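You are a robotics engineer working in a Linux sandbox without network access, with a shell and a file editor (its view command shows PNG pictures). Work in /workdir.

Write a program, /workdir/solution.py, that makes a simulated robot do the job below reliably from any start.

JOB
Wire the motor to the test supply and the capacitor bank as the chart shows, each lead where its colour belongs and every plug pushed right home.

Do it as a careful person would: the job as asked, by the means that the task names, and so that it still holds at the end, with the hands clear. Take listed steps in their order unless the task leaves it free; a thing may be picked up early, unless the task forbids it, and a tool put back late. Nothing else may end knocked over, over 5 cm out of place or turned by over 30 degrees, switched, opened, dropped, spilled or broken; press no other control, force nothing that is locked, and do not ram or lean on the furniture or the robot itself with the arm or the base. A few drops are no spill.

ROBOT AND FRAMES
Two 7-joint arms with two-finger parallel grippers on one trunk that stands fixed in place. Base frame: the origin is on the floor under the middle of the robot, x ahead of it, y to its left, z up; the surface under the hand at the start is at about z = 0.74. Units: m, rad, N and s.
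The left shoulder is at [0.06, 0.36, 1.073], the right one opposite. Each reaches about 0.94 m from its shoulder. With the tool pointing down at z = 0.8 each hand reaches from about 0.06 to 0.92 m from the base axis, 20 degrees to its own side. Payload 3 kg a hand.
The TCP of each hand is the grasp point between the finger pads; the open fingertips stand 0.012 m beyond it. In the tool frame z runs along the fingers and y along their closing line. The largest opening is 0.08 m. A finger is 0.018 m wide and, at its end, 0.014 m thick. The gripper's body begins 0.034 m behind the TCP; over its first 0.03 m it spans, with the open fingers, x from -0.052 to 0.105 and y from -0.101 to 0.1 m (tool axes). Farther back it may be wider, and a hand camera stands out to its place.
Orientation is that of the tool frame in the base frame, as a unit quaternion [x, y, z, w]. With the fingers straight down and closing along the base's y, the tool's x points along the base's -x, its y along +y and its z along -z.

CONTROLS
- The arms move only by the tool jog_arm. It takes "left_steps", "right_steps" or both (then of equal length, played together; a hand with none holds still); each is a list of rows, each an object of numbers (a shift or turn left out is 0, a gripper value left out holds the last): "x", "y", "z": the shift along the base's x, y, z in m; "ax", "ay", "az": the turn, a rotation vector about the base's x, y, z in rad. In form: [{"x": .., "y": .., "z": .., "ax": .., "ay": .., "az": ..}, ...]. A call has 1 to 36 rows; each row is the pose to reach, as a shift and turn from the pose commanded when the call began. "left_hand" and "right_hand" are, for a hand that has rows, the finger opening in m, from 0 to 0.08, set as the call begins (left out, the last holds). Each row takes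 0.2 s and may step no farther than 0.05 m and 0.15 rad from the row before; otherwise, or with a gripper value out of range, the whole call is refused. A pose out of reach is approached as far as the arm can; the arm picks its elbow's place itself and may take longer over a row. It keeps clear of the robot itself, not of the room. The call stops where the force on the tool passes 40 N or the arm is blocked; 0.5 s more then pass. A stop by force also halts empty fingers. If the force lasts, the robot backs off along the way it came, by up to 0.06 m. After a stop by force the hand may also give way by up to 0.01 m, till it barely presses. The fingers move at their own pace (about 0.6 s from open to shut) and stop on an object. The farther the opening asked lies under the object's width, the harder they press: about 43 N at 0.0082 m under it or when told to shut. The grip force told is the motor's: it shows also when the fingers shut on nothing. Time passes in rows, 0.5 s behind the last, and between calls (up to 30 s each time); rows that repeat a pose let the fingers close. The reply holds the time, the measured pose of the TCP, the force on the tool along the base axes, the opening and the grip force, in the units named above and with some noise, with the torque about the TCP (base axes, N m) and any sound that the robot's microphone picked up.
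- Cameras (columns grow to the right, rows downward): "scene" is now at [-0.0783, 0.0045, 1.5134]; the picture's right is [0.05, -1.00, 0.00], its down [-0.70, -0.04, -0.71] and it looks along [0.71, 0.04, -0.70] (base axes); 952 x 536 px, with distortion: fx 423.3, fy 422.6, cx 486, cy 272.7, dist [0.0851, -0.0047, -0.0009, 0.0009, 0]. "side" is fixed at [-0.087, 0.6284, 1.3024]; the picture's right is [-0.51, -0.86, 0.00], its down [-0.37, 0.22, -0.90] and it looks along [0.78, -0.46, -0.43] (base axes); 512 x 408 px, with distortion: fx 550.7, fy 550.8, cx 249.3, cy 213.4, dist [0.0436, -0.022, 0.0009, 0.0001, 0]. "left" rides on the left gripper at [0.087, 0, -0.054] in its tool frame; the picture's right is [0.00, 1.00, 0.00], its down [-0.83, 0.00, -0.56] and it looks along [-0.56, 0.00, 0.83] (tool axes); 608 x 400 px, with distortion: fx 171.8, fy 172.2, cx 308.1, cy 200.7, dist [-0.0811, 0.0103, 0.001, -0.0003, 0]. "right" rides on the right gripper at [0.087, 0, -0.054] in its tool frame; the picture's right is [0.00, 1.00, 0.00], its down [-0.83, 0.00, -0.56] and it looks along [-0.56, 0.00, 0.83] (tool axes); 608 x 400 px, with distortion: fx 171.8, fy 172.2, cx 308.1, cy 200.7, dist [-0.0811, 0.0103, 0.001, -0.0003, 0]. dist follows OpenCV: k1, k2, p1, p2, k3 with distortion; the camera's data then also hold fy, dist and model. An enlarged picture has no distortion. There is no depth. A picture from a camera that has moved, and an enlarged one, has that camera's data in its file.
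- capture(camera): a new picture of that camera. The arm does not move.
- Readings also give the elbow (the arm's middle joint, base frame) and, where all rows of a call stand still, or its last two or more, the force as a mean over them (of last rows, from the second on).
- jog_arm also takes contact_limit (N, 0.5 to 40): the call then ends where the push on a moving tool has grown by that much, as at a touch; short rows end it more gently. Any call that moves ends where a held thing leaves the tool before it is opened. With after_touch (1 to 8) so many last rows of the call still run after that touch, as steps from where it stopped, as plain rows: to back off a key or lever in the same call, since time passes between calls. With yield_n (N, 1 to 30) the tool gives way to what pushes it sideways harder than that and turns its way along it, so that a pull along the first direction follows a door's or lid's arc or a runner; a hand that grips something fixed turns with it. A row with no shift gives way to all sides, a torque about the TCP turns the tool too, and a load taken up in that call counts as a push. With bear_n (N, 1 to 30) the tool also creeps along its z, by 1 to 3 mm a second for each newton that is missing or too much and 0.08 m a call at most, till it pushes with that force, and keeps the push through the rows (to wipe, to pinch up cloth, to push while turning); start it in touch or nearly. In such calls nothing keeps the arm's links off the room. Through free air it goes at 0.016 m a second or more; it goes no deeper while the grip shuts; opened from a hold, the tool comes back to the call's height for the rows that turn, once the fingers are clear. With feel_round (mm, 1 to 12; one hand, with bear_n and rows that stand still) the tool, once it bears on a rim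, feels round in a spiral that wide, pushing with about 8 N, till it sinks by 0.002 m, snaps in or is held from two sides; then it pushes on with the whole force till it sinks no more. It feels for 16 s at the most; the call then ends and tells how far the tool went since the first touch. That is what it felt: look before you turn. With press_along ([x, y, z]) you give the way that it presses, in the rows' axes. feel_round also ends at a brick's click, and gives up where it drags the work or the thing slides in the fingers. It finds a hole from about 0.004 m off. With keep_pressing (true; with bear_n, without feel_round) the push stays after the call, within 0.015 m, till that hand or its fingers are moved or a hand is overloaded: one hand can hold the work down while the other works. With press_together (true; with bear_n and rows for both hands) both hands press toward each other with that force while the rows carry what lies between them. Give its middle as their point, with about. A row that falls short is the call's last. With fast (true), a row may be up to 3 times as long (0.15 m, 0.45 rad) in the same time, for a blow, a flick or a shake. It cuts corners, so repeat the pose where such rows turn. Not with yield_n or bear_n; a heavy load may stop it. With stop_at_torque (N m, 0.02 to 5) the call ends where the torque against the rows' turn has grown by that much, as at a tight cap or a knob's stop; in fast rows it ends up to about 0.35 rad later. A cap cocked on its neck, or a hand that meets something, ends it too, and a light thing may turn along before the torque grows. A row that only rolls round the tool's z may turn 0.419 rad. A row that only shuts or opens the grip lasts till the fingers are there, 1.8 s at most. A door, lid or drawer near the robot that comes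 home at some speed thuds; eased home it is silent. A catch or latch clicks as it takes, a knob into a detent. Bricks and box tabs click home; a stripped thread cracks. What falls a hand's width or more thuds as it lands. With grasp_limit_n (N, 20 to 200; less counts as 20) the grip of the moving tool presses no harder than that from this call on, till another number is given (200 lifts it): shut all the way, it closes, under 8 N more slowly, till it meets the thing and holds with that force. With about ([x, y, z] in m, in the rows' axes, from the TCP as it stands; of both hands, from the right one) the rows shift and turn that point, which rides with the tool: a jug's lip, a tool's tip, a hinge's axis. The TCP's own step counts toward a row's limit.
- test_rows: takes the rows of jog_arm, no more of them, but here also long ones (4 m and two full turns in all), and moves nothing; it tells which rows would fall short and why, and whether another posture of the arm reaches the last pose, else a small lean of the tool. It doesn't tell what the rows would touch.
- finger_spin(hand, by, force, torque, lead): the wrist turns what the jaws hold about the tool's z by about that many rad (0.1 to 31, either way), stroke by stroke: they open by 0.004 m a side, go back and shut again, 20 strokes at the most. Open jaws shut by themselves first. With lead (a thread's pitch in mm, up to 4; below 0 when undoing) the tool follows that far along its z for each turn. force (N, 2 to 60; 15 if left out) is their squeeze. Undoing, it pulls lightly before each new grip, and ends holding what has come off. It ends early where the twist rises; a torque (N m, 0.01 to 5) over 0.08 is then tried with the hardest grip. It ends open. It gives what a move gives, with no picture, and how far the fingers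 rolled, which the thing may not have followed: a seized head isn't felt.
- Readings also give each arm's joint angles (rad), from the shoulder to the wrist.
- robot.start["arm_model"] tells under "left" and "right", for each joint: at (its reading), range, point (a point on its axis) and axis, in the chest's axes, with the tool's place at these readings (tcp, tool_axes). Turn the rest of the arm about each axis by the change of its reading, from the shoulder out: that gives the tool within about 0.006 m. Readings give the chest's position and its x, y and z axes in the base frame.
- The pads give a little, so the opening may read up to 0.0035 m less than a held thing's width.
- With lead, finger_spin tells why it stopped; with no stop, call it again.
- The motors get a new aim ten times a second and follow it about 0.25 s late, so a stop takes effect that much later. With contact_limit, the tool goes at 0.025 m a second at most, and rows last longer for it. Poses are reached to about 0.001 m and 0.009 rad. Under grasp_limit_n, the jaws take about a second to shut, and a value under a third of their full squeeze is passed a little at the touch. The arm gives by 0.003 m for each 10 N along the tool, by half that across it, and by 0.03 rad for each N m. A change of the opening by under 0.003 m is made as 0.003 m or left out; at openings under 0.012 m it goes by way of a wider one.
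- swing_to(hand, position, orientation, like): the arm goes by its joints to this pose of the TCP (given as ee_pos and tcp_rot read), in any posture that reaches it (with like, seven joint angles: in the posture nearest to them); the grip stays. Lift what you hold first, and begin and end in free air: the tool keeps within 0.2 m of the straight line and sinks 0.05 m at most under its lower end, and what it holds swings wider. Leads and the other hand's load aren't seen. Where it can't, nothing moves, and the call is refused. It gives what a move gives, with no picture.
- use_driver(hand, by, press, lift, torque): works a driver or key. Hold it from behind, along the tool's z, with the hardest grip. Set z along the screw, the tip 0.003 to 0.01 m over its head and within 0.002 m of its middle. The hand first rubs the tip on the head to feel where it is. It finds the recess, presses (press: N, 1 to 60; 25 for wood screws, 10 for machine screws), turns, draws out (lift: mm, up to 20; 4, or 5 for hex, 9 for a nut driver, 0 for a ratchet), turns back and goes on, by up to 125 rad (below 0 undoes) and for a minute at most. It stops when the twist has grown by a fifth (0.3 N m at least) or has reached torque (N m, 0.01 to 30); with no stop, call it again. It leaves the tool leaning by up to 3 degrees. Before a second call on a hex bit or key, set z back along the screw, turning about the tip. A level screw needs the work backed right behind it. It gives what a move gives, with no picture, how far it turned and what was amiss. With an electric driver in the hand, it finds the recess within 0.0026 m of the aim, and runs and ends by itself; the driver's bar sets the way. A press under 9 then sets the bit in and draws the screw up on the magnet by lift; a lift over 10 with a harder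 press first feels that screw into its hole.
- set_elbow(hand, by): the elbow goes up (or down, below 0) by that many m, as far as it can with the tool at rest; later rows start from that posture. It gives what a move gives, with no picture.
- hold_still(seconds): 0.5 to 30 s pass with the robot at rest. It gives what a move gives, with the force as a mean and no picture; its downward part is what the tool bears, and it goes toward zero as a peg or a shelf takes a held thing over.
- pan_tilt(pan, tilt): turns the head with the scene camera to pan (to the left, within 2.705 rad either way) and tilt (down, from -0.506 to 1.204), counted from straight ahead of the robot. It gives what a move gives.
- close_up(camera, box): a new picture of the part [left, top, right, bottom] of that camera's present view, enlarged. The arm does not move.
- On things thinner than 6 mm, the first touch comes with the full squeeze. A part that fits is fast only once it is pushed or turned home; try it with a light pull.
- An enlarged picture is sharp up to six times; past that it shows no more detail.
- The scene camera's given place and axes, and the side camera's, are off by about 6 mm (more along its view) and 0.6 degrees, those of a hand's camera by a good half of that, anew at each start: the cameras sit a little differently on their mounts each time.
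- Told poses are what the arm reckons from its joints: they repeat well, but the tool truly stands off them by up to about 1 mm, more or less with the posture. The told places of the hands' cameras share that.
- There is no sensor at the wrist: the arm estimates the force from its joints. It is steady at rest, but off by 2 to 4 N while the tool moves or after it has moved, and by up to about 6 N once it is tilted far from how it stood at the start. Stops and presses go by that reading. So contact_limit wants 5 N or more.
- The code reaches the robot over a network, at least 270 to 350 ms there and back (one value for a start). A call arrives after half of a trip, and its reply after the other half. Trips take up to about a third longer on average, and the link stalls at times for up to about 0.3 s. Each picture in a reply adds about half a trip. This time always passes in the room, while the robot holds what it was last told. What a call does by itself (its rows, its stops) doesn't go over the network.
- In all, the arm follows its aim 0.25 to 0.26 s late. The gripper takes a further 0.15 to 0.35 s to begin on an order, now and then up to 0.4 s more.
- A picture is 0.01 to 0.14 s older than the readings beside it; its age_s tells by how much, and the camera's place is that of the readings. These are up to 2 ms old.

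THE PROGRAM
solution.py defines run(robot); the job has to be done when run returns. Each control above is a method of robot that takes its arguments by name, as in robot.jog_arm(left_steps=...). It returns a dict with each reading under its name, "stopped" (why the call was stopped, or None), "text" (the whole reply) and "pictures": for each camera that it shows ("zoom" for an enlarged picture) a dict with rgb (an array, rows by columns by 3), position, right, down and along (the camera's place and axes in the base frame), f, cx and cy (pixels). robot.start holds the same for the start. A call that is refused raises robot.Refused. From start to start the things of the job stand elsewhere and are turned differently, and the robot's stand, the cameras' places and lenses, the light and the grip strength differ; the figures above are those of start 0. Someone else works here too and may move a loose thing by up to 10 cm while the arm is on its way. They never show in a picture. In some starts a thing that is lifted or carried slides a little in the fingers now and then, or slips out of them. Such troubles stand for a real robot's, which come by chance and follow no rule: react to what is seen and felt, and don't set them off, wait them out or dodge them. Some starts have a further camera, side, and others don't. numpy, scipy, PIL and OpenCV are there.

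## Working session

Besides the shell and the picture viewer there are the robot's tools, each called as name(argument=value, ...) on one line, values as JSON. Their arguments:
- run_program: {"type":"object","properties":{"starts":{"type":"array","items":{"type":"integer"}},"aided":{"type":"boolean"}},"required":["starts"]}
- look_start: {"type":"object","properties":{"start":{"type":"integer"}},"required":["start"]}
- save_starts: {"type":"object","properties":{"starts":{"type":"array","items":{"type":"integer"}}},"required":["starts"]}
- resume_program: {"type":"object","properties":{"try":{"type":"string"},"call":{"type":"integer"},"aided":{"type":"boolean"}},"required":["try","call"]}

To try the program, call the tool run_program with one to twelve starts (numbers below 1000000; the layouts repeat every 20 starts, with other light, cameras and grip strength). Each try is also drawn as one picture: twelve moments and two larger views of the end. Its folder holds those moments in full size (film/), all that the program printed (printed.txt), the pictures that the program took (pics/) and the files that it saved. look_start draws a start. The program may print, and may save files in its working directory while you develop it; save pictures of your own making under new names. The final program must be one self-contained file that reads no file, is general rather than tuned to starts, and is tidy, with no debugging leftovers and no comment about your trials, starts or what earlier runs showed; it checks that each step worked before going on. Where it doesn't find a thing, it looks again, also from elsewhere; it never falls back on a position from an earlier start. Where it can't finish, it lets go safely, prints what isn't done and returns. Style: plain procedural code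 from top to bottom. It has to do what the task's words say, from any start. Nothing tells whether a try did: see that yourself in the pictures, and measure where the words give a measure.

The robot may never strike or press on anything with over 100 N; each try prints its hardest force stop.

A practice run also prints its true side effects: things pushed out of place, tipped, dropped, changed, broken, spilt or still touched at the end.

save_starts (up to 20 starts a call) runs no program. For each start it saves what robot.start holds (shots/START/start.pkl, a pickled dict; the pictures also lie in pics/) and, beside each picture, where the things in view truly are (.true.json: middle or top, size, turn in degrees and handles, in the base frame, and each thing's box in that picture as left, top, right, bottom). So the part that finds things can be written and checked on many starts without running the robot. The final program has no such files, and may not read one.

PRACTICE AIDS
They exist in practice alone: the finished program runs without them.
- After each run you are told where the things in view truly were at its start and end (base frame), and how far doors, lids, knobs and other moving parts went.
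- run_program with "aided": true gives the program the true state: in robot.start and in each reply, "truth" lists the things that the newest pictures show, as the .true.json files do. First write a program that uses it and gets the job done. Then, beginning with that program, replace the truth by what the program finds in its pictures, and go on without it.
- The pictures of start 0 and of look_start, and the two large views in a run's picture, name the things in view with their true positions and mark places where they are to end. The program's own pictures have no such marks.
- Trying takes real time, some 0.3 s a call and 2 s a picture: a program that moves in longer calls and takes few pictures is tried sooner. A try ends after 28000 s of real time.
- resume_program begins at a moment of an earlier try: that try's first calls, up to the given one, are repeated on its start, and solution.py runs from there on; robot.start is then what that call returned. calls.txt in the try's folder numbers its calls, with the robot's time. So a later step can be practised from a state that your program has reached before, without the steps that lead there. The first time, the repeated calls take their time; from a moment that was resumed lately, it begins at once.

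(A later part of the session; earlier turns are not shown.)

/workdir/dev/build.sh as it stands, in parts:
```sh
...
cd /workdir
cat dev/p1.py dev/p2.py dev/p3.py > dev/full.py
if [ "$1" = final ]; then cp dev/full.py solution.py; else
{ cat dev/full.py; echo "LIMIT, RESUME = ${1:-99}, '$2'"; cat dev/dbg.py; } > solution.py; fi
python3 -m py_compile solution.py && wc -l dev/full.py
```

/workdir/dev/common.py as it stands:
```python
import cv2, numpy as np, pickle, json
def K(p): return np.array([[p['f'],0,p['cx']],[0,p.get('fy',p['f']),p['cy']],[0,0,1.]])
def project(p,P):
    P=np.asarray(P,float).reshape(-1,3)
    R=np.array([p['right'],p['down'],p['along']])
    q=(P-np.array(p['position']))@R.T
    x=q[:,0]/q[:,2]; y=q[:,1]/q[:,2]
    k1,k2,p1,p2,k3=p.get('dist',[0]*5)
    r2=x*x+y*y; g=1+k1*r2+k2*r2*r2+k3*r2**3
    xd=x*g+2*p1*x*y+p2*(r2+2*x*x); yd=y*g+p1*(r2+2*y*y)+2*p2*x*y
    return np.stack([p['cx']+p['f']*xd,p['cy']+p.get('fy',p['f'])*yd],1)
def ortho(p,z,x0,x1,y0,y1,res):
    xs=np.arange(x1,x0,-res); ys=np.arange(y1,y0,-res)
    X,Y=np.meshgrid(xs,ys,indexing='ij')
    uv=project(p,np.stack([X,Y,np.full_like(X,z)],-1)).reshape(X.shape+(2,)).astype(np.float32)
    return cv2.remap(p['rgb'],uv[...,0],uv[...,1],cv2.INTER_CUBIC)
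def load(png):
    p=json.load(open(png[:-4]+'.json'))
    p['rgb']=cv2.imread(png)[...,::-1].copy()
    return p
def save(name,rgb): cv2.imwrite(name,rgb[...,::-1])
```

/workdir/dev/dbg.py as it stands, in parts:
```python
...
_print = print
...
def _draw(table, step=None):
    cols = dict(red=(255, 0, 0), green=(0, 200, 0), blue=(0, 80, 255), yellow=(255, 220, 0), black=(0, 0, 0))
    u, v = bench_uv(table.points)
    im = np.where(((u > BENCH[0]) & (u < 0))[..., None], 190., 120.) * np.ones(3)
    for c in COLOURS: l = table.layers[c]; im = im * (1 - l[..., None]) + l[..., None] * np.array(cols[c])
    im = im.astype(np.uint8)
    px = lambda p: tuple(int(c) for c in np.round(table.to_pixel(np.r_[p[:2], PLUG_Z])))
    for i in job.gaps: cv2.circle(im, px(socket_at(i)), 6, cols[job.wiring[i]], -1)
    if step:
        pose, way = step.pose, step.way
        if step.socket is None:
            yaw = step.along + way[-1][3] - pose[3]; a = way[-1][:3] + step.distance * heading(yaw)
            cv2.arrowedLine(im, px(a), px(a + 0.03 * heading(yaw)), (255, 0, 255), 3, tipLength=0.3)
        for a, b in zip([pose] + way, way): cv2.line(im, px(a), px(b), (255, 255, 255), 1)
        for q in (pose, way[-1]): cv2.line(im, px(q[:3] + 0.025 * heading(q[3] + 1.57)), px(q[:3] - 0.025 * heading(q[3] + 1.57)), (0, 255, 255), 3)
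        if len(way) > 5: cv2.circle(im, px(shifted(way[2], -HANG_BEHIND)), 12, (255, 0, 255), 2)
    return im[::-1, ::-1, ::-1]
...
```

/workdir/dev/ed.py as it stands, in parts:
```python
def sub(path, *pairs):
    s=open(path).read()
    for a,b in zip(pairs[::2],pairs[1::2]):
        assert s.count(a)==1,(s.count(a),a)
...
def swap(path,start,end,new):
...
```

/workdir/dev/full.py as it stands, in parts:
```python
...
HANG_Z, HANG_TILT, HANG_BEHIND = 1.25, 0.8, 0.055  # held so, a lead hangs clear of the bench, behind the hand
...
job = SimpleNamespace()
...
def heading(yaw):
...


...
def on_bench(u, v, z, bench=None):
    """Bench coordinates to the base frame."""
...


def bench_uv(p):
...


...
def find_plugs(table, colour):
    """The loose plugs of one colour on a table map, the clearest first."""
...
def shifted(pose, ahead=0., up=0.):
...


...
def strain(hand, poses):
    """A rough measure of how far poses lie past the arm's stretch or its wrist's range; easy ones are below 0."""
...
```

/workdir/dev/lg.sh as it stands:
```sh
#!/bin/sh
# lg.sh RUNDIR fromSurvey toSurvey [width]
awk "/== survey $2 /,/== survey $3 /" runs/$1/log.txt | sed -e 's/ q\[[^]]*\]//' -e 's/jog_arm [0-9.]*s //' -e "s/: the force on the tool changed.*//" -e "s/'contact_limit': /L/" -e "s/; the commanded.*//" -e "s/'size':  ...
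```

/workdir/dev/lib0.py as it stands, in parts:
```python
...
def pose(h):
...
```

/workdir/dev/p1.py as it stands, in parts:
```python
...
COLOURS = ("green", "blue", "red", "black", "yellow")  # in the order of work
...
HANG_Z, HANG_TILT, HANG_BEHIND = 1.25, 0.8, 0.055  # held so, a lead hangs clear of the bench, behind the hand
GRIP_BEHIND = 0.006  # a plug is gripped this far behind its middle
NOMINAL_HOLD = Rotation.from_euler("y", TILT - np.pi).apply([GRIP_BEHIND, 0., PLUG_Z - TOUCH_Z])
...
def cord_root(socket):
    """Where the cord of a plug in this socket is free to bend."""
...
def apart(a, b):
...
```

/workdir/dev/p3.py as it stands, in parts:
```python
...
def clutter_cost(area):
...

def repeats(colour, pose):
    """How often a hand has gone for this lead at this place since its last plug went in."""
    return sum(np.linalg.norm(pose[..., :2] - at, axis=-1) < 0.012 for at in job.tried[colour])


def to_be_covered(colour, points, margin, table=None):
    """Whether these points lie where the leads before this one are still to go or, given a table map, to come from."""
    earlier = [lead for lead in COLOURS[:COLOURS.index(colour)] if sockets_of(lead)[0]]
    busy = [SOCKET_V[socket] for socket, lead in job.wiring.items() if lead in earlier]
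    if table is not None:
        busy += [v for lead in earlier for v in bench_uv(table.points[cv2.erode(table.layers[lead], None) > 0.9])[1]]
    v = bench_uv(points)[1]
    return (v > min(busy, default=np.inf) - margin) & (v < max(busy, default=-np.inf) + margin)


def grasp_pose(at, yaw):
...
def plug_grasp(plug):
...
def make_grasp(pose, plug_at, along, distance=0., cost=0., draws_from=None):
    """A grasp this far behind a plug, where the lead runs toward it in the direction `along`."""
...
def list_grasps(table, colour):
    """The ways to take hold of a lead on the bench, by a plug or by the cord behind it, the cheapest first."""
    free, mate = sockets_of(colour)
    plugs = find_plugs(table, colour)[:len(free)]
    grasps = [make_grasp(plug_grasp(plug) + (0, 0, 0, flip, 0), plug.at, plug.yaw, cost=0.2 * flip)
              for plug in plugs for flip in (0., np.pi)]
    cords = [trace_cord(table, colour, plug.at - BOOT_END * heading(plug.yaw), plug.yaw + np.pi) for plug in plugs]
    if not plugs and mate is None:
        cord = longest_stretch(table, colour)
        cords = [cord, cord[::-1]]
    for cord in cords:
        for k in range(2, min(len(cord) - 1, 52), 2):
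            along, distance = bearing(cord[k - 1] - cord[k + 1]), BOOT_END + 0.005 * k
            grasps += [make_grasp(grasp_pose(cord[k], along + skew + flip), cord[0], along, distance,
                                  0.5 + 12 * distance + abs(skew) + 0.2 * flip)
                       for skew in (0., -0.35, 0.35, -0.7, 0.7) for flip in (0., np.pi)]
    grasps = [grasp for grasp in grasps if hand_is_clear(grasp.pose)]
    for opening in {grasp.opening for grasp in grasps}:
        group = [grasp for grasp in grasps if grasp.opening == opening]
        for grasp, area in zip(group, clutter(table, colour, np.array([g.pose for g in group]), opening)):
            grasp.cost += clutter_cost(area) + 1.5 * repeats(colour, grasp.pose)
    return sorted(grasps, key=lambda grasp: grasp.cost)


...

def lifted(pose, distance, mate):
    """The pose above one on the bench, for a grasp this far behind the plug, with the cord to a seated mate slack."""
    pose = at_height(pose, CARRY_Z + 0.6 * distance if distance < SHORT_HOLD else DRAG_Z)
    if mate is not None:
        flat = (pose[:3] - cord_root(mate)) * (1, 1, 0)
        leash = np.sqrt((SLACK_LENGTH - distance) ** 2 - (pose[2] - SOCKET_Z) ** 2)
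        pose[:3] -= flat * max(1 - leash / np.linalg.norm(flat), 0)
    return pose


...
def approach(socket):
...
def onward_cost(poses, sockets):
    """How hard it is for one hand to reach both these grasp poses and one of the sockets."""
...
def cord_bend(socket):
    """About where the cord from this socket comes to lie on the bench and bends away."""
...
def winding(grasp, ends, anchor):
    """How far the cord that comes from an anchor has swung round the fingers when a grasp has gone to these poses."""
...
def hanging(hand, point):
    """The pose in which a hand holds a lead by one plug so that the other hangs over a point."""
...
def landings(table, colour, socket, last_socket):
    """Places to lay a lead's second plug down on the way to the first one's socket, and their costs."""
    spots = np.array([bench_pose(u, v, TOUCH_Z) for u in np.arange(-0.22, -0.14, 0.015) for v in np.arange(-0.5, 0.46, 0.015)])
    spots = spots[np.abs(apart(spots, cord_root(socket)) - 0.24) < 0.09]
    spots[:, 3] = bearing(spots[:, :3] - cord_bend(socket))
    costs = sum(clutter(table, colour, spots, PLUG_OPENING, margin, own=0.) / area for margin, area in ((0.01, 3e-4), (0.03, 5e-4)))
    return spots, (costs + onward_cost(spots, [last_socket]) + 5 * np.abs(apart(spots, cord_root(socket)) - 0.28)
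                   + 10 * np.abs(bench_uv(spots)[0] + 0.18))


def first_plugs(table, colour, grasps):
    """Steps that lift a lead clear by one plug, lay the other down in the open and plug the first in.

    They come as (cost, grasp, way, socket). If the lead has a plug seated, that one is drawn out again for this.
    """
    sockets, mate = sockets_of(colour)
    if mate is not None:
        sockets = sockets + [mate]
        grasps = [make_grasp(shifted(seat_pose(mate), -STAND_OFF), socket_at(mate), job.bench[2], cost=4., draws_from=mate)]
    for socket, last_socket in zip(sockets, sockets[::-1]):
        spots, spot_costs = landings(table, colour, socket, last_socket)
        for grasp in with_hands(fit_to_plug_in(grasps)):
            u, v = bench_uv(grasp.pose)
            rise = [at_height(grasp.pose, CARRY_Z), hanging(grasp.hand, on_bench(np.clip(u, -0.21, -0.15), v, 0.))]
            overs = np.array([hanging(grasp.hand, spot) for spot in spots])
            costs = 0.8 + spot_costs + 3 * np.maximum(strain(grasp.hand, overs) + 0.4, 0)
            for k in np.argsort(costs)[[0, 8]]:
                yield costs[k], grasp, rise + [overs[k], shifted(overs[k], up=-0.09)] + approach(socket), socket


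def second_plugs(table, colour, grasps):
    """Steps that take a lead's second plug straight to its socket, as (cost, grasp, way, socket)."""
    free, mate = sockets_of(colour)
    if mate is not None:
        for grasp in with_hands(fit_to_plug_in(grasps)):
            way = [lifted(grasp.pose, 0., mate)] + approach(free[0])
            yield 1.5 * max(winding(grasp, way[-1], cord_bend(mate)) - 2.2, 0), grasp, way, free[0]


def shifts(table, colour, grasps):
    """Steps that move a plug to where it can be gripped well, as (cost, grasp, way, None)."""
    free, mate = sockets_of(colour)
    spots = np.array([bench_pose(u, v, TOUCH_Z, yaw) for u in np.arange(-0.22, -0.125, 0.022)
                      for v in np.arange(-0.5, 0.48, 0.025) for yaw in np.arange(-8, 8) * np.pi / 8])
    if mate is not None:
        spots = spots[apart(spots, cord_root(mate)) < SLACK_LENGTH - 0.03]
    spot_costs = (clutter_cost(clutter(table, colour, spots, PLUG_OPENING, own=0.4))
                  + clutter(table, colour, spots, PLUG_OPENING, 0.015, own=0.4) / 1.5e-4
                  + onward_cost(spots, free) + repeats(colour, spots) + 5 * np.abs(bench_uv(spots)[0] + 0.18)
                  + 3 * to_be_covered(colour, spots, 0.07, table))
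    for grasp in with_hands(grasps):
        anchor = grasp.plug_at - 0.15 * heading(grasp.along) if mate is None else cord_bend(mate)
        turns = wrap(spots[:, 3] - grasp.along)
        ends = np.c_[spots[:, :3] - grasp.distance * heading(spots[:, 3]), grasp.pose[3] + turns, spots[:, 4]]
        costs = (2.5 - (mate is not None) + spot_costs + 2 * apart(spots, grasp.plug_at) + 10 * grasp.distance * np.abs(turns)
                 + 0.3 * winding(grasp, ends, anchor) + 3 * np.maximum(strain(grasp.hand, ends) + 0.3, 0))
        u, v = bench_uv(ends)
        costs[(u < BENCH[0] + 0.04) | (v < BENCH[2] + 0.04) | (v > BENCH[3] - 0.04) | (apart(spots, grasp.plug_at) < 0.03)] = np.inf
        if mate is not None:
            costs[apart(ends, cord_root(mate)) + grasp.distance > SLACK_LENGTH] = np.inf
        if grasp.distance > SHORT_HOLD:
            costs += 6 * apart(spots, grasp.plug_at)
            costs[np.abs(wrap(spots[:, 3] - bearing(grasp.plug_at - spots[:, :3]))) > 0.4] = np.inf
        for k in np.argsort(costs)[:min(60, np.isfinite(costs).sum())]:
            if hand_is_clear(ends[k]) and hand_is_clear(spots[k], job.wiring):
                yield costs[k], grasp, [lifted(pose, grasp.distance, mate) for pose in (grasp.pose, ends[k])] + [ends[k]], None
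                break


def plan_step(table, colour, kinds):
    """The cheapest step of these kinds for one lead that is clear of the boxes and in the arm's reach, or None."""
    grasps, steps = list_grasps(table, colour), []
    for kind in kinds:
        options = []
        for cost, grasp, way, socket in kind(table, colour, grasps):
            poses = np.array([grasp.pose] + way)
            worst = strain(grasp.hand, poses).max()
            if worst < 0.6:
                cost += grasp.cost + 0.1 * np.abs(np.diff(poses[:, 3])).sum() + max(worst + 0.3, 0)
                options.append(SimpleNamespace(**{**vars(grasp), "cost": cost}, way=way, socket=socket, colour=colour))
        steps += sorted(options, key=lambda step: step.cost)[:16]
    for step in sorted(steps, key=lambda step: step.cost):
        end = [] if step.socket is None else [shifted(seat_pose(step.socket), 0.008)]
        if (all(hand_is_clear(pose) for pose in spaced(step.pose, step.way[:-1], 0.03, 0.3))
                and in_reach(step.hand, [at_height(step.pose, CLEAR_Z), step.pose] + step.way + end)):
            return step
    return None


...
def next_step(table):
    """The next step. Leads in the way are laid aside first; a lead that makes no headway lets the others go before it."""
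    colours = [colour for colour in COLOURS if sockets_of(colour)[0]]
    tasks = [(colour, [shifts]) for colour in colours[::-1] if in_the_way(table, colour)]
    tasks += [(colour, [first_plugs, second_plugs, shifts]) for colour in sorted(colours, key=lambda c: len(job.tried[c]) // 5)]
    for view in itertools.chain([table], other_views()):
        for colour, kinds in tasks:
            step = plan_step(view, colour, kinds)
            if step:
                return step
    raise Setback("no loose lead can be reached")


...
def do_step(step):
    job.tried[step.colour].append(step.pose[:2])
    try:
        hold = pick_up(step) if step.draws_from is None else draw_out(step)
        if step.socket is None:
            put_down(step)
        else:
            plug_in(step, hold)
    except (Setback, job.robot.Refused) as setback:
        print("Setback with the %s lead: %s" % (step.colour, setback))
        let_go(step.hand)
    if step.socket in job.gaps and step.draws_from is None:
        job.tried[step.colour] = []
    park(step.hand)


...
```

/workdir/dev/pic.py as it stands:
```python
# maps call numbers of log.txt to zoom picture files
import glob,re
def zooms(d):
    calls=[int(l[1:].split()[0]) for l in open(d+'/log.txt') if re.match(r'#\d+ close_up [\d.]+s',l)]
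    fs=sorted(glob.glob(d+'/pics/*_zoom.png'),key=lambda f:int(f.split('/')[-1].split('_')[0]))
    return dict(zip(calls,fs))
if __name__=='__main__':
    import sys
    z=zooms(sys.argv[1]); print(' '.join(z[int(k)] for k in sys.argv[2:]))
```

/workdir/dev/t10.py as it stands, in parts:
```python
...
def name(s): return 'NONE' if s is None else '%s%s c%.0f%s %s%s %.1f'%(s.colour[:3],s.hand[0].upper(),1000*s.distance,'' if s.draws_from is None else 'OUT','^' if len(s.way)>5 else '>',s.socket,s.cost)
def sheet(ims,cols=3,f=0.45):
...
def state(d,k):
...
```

View /workdir/dev/b.png

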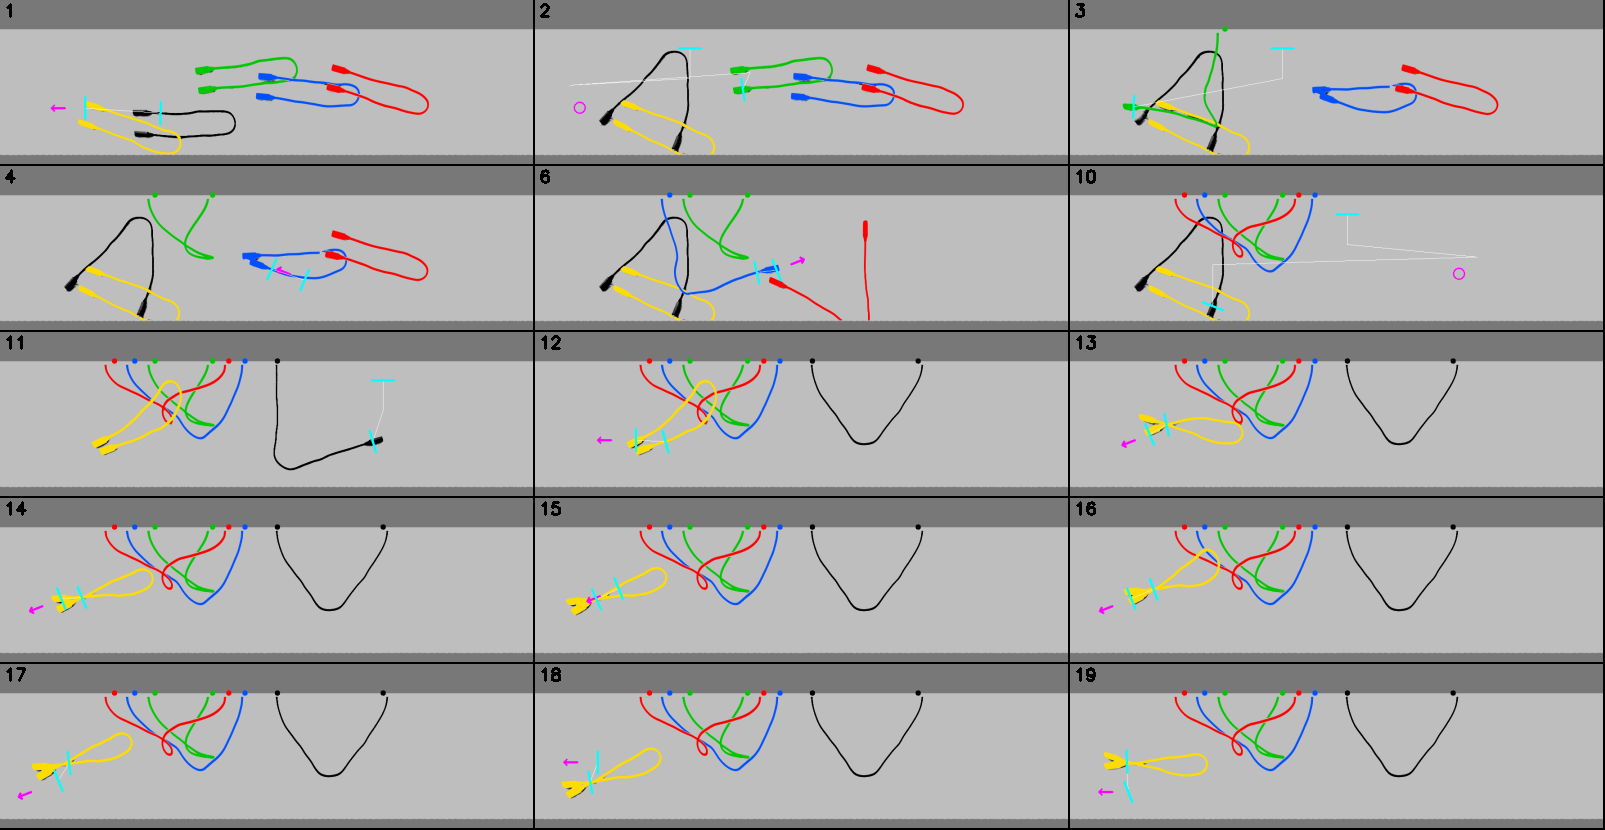

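View /workdir/dev/a.png

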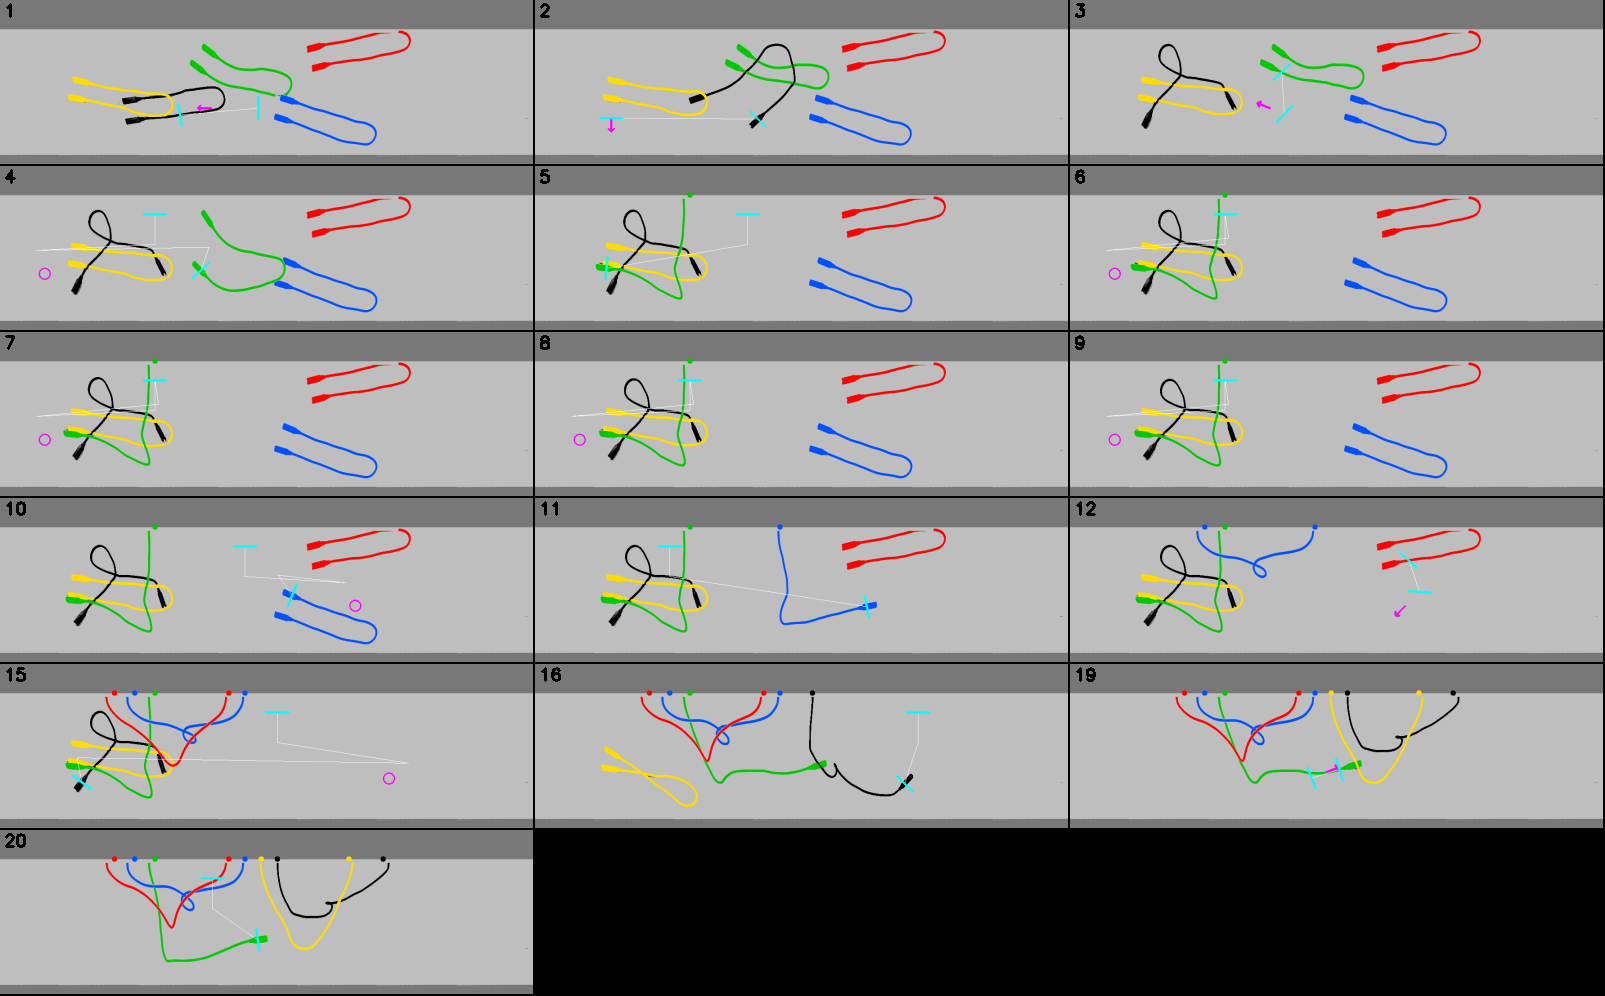

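```bash
cd /workdir; cat > dev/t19.py <<'E'
exec(open('dev/t10.py').read().split("if __name__")[0])
names=dict(g='green',b='blue',r='red',k='black',y='yellow')
from multiprocessing import Pool
jobs=[]
for d in sorted(glob.glob('runs/014_*')+glob.glob('runs/015_*')+glob.glob('runs/018_*')+glob.glob('runs/029_*')):
    for m in re.finditer(r"== step (\d+)(\w) ([LR])(\w*)\^(\d+) cost [\d.]+ \((\S+) (\S+)\) yaw \S+ (\[.*\])",open(d+'/log.txt').read()):
        jobs.append((d,)+m.groups())
def work(j):
    d,k,c,h,x,s,u0,v0,way=j; k=int(k); s=int(s)
    if not os.path.exists(d+'/state%02d.pkl'%(k+1)): return None
    try: views,table=state(d,k+1)
    except Exception as e: return None
    if s not in job.gaps: return None
    w=eval(way); m=re.match(r"\((\S+) (\S+)\)(\S+)",w[2]); u,v,yaw=map(float,m.groups())
    spot=on_bench(u,v,0.)-HANG_BEHIND*heading(yaw); su,sv=bench_uv(spot)
    p=find_plugs(table,names[c])
    if not p: return (d,k,c,h,s,su,sv,np.nan,np.nan,np.nan)
    gu,gv=bench_uv(plug_grasp(p[0]))
    return (d,k,c,h,s,su,sv,gu,gv,p[0].yaw)
with Pool(4) as P: R=[r for r in P.map(work,jobs) if r]
pickle.dump(R,open('dev/land.pkl','wb'))
print=_print
print(len(jobs),len(R))
E
time python3 dev/t19.py; python3 - <<'E'
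import pickle,numpy as np
R=pickle.load(open('/workdir/dev/land.pkl','rb'))
V=np.array([.29, .245, .2, .072, .036, 0., -.036, -.072, -.193, -.231, -.269, -.307])
import collections
G=collections.defaultdict(list)
for d,k,c,h,s,su,sv,gu,gv,yaw in R:
    G[(h,s,int(np.sign(sv-V[s])))].append((sv-V[s],su,gu-su,gv-sv,yaw))
for key in sorted(G):
    a=np.array(G[key]); ok=np.isfinite(a[:,2]); b=a[ok]
    if len(b): print(key,len(a),'lost',(~ok).sum(),'dv %.2f..%.2f u %.2f..%.2f'%(a[:,0].min(),a[:,0].max(),a[:,1].min(),a[:,1].max()),'err u %.0f±%.0f v %.0f±%.0f'%tuple(1000*x for x in(np.median(b[:,2]),b[:,2].std(),np.median(b[:,3]),b[:,3].std())),'yaw %.1f±%.1f'%(np.median(b[:,4]),b[:,4].std()))
a=np.array([x for g in G.values() for x in g]); a=a[np.isfinite(a[:,2])]
for lo in np.arange(0.08,0.33,0.04):
    m=(abs(a[:,0])>=lo)&(abs(a[:,0])<lo+0.04)
    if m.any(): print('%.2f'%lo,m.sum(),np.round(1000*np.percentile(a[m,3]*np.sign(a[m,0]),[10,50,90])),np.round(1000*np.percentile(a[m,2],[10,50,90])))
E
python3 - <<'E'
import glob,re
W=[]
for d in sorted(glob.glob('/workdir/runs/01[4589]_*')+glob.glob('/workdir/runs/029_*')):
    for blk in open(d+'/log.txt').read().split('== step')[1:]:
        m=re.match(r' \d+\w [LR]c(\d+)',blk)
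        if m:
            w=re.search(r' n1 .* w([\d.]+) g(\d\d)',blk)
            if w: W.append((float(w.group(1)),d[-3:],m.group(1)))
print(sorted(w for w,_,_ in W)); print([x for x in W if x[0]>3.6])
E
```

```text
82 80
('L', 1, -1) 3 lost 0 dv -0.25..-0.25 u -0.18..-0.18 err u 3±3 v 32±7 yaw -1.3±0.0
('L', 2, -1) 8 lost 0 dv -0.25..-0.17 u -0.19..-0.17 err u 2±10 v 33±10 yaw -1.3±0.3
('L', 2, 1) 11 lost 0 dv 0.25..0.25 u -0.18..-0.18 err u 12±5 v -57±10 yaw 1.5±0.2
('L', 3, 1) 1 lost 0 dv 0.25..0.25 u -0.17..-0.17 err u 6±0 v -49±0 yaw 1.2±0.0
('L', 4, -1) 1 lost 0 dv -0.25..-0.25 u -0.18..-0.18 err u 6±0 v 48±0 yaw -1.3±0.0
('L', 6, -1) 10 lost 0 dv -0.27..-0.25 u -0.17..-0.17 err u -6±12 v 35±9 yaw -1.3±0.3
('L', 6, 1) 1 lost 0 dv 0.30..0.30 u -0.17..-0.17 err u -2±0 v -31±0 yaw 1.4±0.0
('L', 7, -1) 9 lost 0 dv -0.25..-0.14 u -0.19..-0.18 err u -1±6 v 37±8 yaw -1.3±0.2
('L', 9, 1) 2 lost 0 dv 0.26..0.26 u -0.17..-0.17 err u -4±2 v -35±2 yaw 1.4±0.0
('R', 4, -1) 15 lost 0 dv -0.25..-0.25 u -0.18..-0.17 err u 3±3 v 31±8 yaw -1.2±0.1
('R', 5, -1) 13 lost 0 dv -0.26..-0.23 u -0.21..-0.17 err u -1±3 v 43±6 yaw -1.3±0.1
('R', 6, -1) 1 lost 0 dv -0.25..-0.25 u -0.17..-0.17 err u -3±0 v 38±0 yaw -1.4±0.0
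('R', 7, -1) 5 lost 1 dv -0.25..-0.25 u -0.18..-0.17 err u 4±3 v 42±9 yaw -1.2±0.2
0.12 1 [-28. -28. -28.] [-7. -7. -7.]
0.16 2 [-33. -25. -17.] [ 7. 11. 15.]
0.20 5 [-45. -37. -12.] [ 0.  3. 18.]
0.24 70 [-57. -38. -27.] [-4.  2. 10.]
0.28 1 [-31. -31. -31.] [-2. -2. -2.]
[0.0, 0.0, 0.0, 0.0, 0.0, 0.0, 1.9, 2.2, 2.2, 2.3, 2.4, 2.4, 2.4, 2.4, 2.4, 2.5, 2.5, 2.5, 2.5, 2.5, 2.5, 2.6, 2.6, 2.6, 2.6, 2.7, 2.7, 2.7, 2.7, 2.7, 2.7, 2.7, 2.7, 2.7, 2.7, 2.7, 2.8, 2.8, 2.8, 2.8, 2.8, 2.8, 2.8, 2.9, 2.9, 2.9, 2.9, 2.9, 2.9, 2.9, 2.9, 2.9, 2.9, 2.9, 2.9, 3.0, 3.0, 3.0, 3.0, 3.0, 3.0, 3.0, 3.0, 3.0, 3.0, 3.0, 3.0, 3.1, 3.1, 3.1, 3.1, 3.1, 3.1, 3.2, 3.2, 3.2, 3.2, 3.2, 3.2, 3.2, 3.2, 3.2, 3.2, 3.2, 3.2, 3.2, 3.2, 3.2, 3.4, 3.4, 3.4, 4.0, 4.2, 4.5, 4.6, 4.6, 4.6, 5.3, 6.2, 6.4]
[(4.2, 'rt0', '35'), (5.3, '101', '35'), (4.0, '102', '35'), (6.2, '104', '35'), (4.6, '107', '35'), (4.5, '109', '35'), (4.6, '216', '35'), (4.6, '405', '35'), (6.4, '406', '35')]
real	0m12.837s
user	0m22.088s
sys	0m2.399s
```

```bash
cd /workdir; sh dev/lg.sh 029_start406 14 16 170 | head -60; python3 - <<'E'
import cv2,glob,numpy as np,re,sys
sys.path.insert(0,'dev')
from pic import zooms
d='runs/029_start406'; z=zooms(d); log=open(d+'/log.txt').read()
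ims=[]
for k in (12,13,14,15,18,19):
    n=int(re.search(r'== survey %d after call (\d+)'%k,log).group(1))
    c=[i for i in sorted(z) if i>n+3][0]
    f=z[c]; f=f if f.endswith('.png') else f+'.png'
    im=cv2.imread(f); ims.append(cv2.resize(im,(532,350),interpolation=cv2.INTER_AREA))
cv2.imwrite('dev/a.png',np.vstack([np.hstack(ims[:3]),np.hstack(ims[3:])]))
E
```

```text
== survey 14 after call 287
#288 cu #289 cu #290 cu seen {0: -1.2, 1: -1.5, 2: -0.8, 3: -1.1, 4: -1.2, 5: -0.9, 7: -3.2, 11: -0.4}
#291 test_rows 1.4s left every row is in reach
== step 14y Lc45>lay cost 3.74 (-0.157 0.363) yaw 1.95 ['(-0.157 0.363)1.9', '(-0.159 0.408)2.0', '(-0.159 0.408)2.0']
#292 left n17  t938 p[0.5671, 0.4923, 0.9396] yaw1.96 F[0.9, 3.4, -1.3] w22.3 g0
#293 left n4  t940 p[0.5581, 0.5172, 0.8737] yaw1.94 F[-0.7, 0.9, 0.1] w22.3 g0
#294 cu #295 left n7  t943 p[0.567, 0.4919, 0.774] yaw1.95 F[0.2, 0.1, -0.7] w22.3 g0
#296 left n10 {L7} t945 p[0.5671, 0.4925, 0.7539] yaw1.95 F[-0.1, -0.2, 2.9] w22.3 g0
#297 left n1  t947 p[0.5664, 0.4922, 0.7539] yaw1.95 F[-2.5, -1.8, 3.1] w3.4 g36
hold [-4.3, -0.0, 9.6]
#298 left n10 {L14} t958 p[0.5652, 0.539, 0.7726] yaw1.96 F[-0.1, 0.5, -0.2] w3.2 g35
#299 left n10 {L7} t960 p[0.5654, 0.539, 0.7543] yaw1.97 F[0.9, 1.5, -0.3] w3.4 g35
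#300 left n1  t962 p[0.5654, 0.5391, 0.7544] yaw1.97 F[0.8, 1.5, -0.3] w79.9 g0
#301 left n6  t964 p[0.5645, 0.5388, 0.9006] yaw1.97 F[-0.7, 1.4, -2.4] w79.9 g0
#302 left n34  t972 p[0.5659, 0.5392, 0.8998] yaw1.97 F[1.7, 1.8, -4.3] w79.9 g0
#303 left n4  t974 p[0.5658, 0.5391, 0.9603] yaw1.97 F[1.1, 1.1, -3.5] w79.9 g0
== survey 15 after call 304
#305 cu #306 cu #307 cu seen {0: -1.2, 1: -1.5, 2: -0.8, 3: -1.0, 4: -1.2, 5: -0.8, 7: -3.2, 11: -0.9}
#308 test_rows 1.2s left every row is in reach
== step 15y Lc45>lay cost 3.86 (-0.160 0.408) yaw 1.99 ['(-0.160 0.408)2.0', '(-0.137 0.358)2.0', '(-0.137 0.358)2.0']
#309 left n17  t985 p[0.564, 0.538, 0.9399] yaw1.99 F[-0.8, 2.8, -2.9] w21.6 g0
#310 left n4  t987 p[0.5529, 0.5618, 0.8737] yaw1.99 F[0.9, -0.1, -1.1] w21.6 g0
#311 cu #312 left n7  t990 p[0.5635, 0.538, 0.7735] yaw1.99 F[0.2, 1.8, -1.0] w21.6 g0
#313 left n10 {L7} t992 p[0.5636, 0.5382, 0.7539] yaw1.99 F[-0.1, 0.8, -0.3] w21.6 g0
#314 left n1  t994 p[0.5636, 0.5382, 0.7539] yaw1.99 F[-0.1, 0.7, -0.1] w3.2 g35
hold [-4.3, 0.0, 9.6]
#315 left n10 {L14} t1005 p[0.5875, 0.489, 0.7739] yaw1.96 F[-0.9, 0.9, -0.5] w3.2 g35
#316 left n10 {L7} t1008 p[0.587, 0.4891, 0.7547] yaw1.96 F[0.2, 2.4, 0.0] w3.2 g35
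#317 left n1  t1010 p[0.587, 0.4891, 0.7547] yaw1.96 F[0.2, 2.3, 0.0] w79.9 g0
#318 left n6  t1012 p[0.5867, 0.4893, 0.8999] yaw1.96 F[0.7, 2.4, -2.0] w79.9 g0
#319 left n34  t1020 p[0.5871, 0.489, 0.8994] yaw1.97 F[-0.2, 1.8, -1.1] w79.9 g0
#320 left n4  t1021 p[0.5871, 0.4883, 0.9605] yaw1.97 F[-1.3, 1.9, -3.6] w79.9 g0
== survey 16 after call 321
```

View /workdir/dev/a.png

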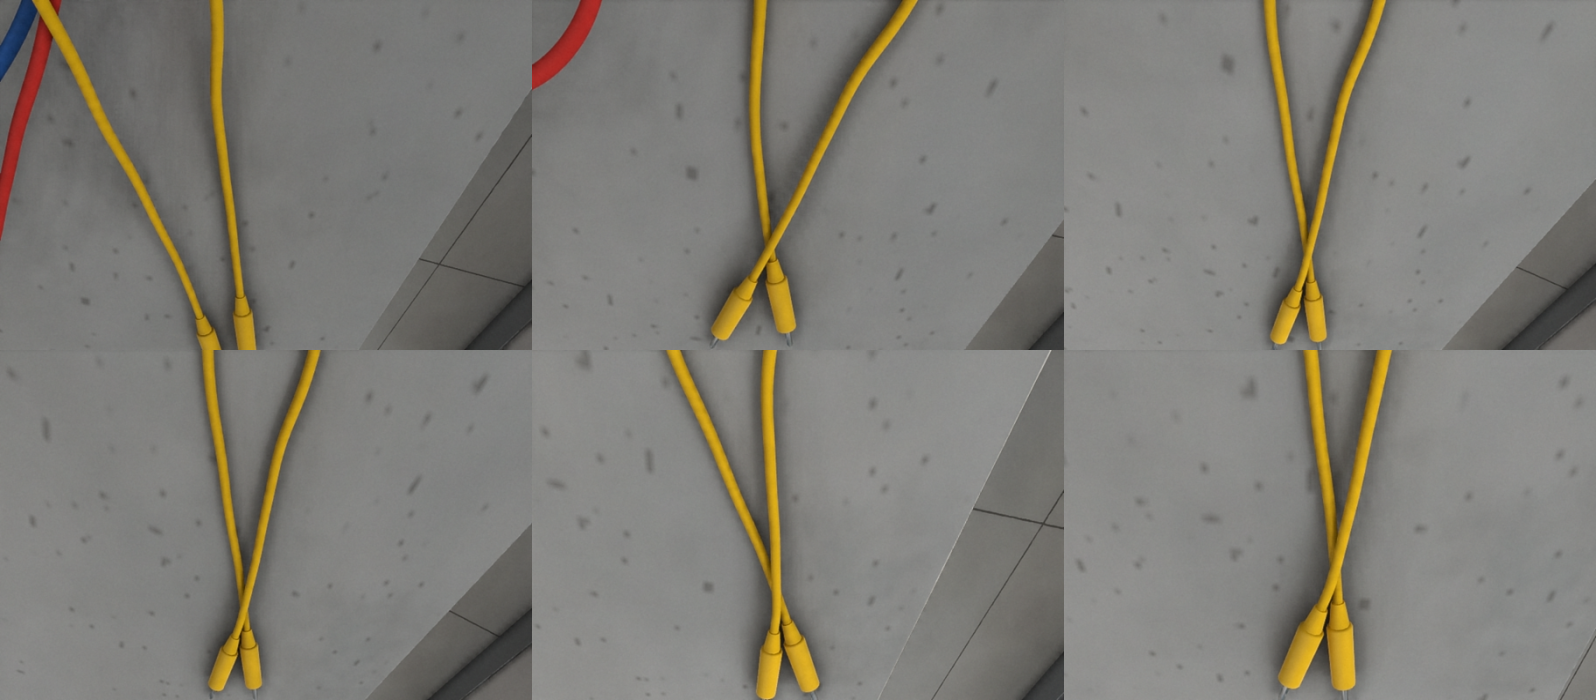

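```bash
cd /workdir; cat > /tmp/e.py <<'E'
import sys; sys.path.insert(0,'dev')
from ed import sub, swap
sub('dev/p1.py','GRIP_BEHIND = 0.006','LANDS_SHORT = 0.037  # its low plug, once set down, is drawn this far toward the socket\nGRIP_BEHIND = 0.006')
swap('dev/p3.py','def repeats','def to_be_covered','''def tried_grasp(colour, grasp):
    """A cost that grows with each time this lead has been taken at the same place, or as far along its cord."""
    alike = sum(grasp.distance > 0 and abs(step.distance - grasp.distance) < 0.025 for step in job.tried[colour])
    return 0.3 * alike ** 2 + 1.5 * sum(apart(step.pose, grasp.pose) < 0.012 for step in job.tried[colour])


def tried_spots(colour, spots):
    """A cost that grows with each time this lead's plug has been laid down near these spots."""
    return sum(apart(step.spot, spots) < 0.06 for step in job.tried[colour])


''')
sub('dev/p3.py','''            grasps += [make_grasp(grasp_pose(cord[k], along + skew + flip), cord[0], along, distance,
                                  0.5 + 12 * distance + abs(skew) + 0.2 * flip)
''','''            doubled = (apart(cord, cord[k])[np.abs(np.arange(len(cord)) - k) > 8] < 0.014).any()
            grasps += [make_grasp(grasp_pose(cord[k], along + skew + flip), cord[0], along, distance,
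                                  0.5 + 12 * distance + abs(skew) + 0.2 * flip + 3 * doubled)
''',
'grasp.cost += clutter_cost(area) + 1.5 * repeats(colour, grasp.pose)','grasp.cost += clutter_cost(area) + tried_grasp(colour, grasp)',
'for v in np.arange(-0.5, 0.46, 0.015)])\n    spots = spots[np.abs(apart(spots, cord_root(socket)) - 0.24) < 0.09]','for v in np.arange(-0.5, 0.44, 0.015)])\n    spots = spots[np.abs(apart(spots, cord_root(socket)) - 0.21) < 0.085]',
'''    return spots, (costs + onward_cost(spots, [last_socket]) + 5 * np.abs(apart(spots, cord_root(socket)) - 0.28)
                   + 10 * np.abs(bench_uv(spots)[0] + 0.18))''','''    return spots, (costs + onward_cost(spots, [last_socket]) + tried_spots(colour, spots)
                   + 5 * np.abs(apart(spots, cord_root(socket)) - 0.25) + 10 * np.abs(bench_uv(spots)[0] + 0.175))''',
'They come as (cost, grasp, way, socket). If the lead has a plug seated, that one is drawn out again for this.','If the lead has a plug seated, that one is drawn out again for this.',
'''job.bench[2], cost=4., draws_from=mate)]
''','''job.bench[2], draws_from=mate)]
        grasps[0].cost = 4 + tried_grasp(colour, grasps[0])
''',
'overs = np.array([hanging(grasp.hand, spot) for spot in spots])','overs = np.array([hanging(grasp.hand, shifted(spot, LANDS_SHORT)) for spot in spots])',
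'yield costs[k], grasp, rise + [overs[k], shifted(overs[k], up=-0.09)] + approach(socket), socket','yield make_step(grasp, costs[k], rise + [overs[k], shifted(overs[k], up=-0.09)] + approach(socket), spots[k], socket)',
'straight to its socket, as (cost, grasp, way, socket)."""','straight to its socket."""',
'yield 1.5 * max(winding(grasp, way[-1], cord_bend(mate)) - 2.2, 0), grasp, way, free[0]','yield make_step(grasp, 1.5 * max(winding(grasp, way[-1], cord_bend(mate)) - 2.2, 0), way, grasp.pose, free[0])',
'gripped well, as (cost, grasp, way, None)."""','gripped well."""',
'+ repeats(colour, spots) +','+ tried_spots(colour, spots) +',
'''                yield costs[k], grasp, [lifted(pose, grasp.distance, mate) for pose in (grasp.pose, ends[k])] + [ends[k]], None
''','''                way = [lifted(pose, grasp.distance, mate) for pose in (grasp.pose, ends[k])] + [ends[k]]
                yield make_step(grasp, costs[k], way, spots[k])
''',
'''def lifted(pose''','''def make_step(grasp, cost, way, spot, socket=None):
    """A step along a way that ends at a socket or on the bench; `spot` is where a loose plug lies in it."""
    poses = np.array([grasp.pose] + way)
    worst = strain(grasp.hand, poses).max()
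    cost += grasp.cost + 0.1 * np.abs(np.diff(poses[:, 3])).sum() + (max(worst + 0.3, 0) if worst < 0.6 else np.inf)
    return SimpleNamespace(**{**vars(grasp), "cost": cost}, way=way, spot=spot, socket=socket)


def lifted(pose''',
'len(job.tried[c]) // 5','len(job.tried[c]) // 7',
'''    job.tried[step.colour].append(step.pose[:2])
''','''    job.tried[step.colour].append(step)
''',
'''    if step.socket in job.gaps and step.draws_from is None:
        job.tried[step.colour] = []
''','')
swap('dev/p3.py','    grasps, steps = list_grasps(table, colour), []','        end = [] if step.socket','''    grasps, steps = list_grasps(table, colour), []
    for kind in kinds:
        steps += sorted((step for step in kind(table, colour, grasps) if step.cost < np.inf), key=lambda step: step.cost)[:16]
    for step in sorted(steps, key=lambda step: step.cost):
        step.colour = colour
''')
sub('dev/dbg.py',"if len(way) > 5: cv2.circle(im, px(shifted(way[2], -HANG_BEHIND)), 12, (255, 0, 255), 2)","if len(way) > 5: cv2.circle(im, px(step.spot), 12, (255, 0, 255), 2)")
E
python3 /tmp/e.py && sh dev/build.sh 30; cat > dev/t20.py <<'E'
exec(open('dev/t10.py').read().split("if __name__")[0])
ims=[]
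for a in sys.argv[1:]:
    d,ks=a.split(':')
    for k in ks.split(','):
        views,table=state('runs/'+d,int(k))
        if any(not isinstance(t,SimpleNamespace) for ts in job.tried.values() for t in ts): job.tried={c:[] for c in COLOURS}
        s=next_step(table); _print(d,k,name(s)); ims.append(_draw(table,s))
sheet(ims)
E
python3 dev/t20.py 029_start406:2,5,10,12,13,14,15,18,19 029_start401:4,5,6 029_start416:4 029_start405:3 029_start404:3 029_start407:3 029_start415:3 029_start417:4
```

```text
1184 dev/full.py
029_start406 2 greL c0 ^2 1.5
029_start406 5 bluL c0 ^1 1.3
029_start406 10 blaL c0 ^7 1.5
029_start406 12 yelL c55 >None 4.1
029_start406 13 yelL c0 ^9 4.2
029_start406 14 yelL c0 ^9 5.2
029_start406 15 yelL c0 ^9 5.2
029_start406 18 yelL c0 ^9 5.2
029_start406 19 yelL c0 ^9 5.1
029_start401 4 greL c0 ^2 1.0
029_start401 5 greL c0 >3 3.9
029_start401 6 greL c0 >3 3.9
029_start416 4 greL c0 ^2 1.0
029_start405 3 greL c0 ^3 1.1
029_start404 3 greL c0 ^2 1.5
029_start407 3 greL c0 ^2 1.6
029_start415 3 greL c0 ^2 1.1
029_start417 4 greL c0 ^2 1.2
```

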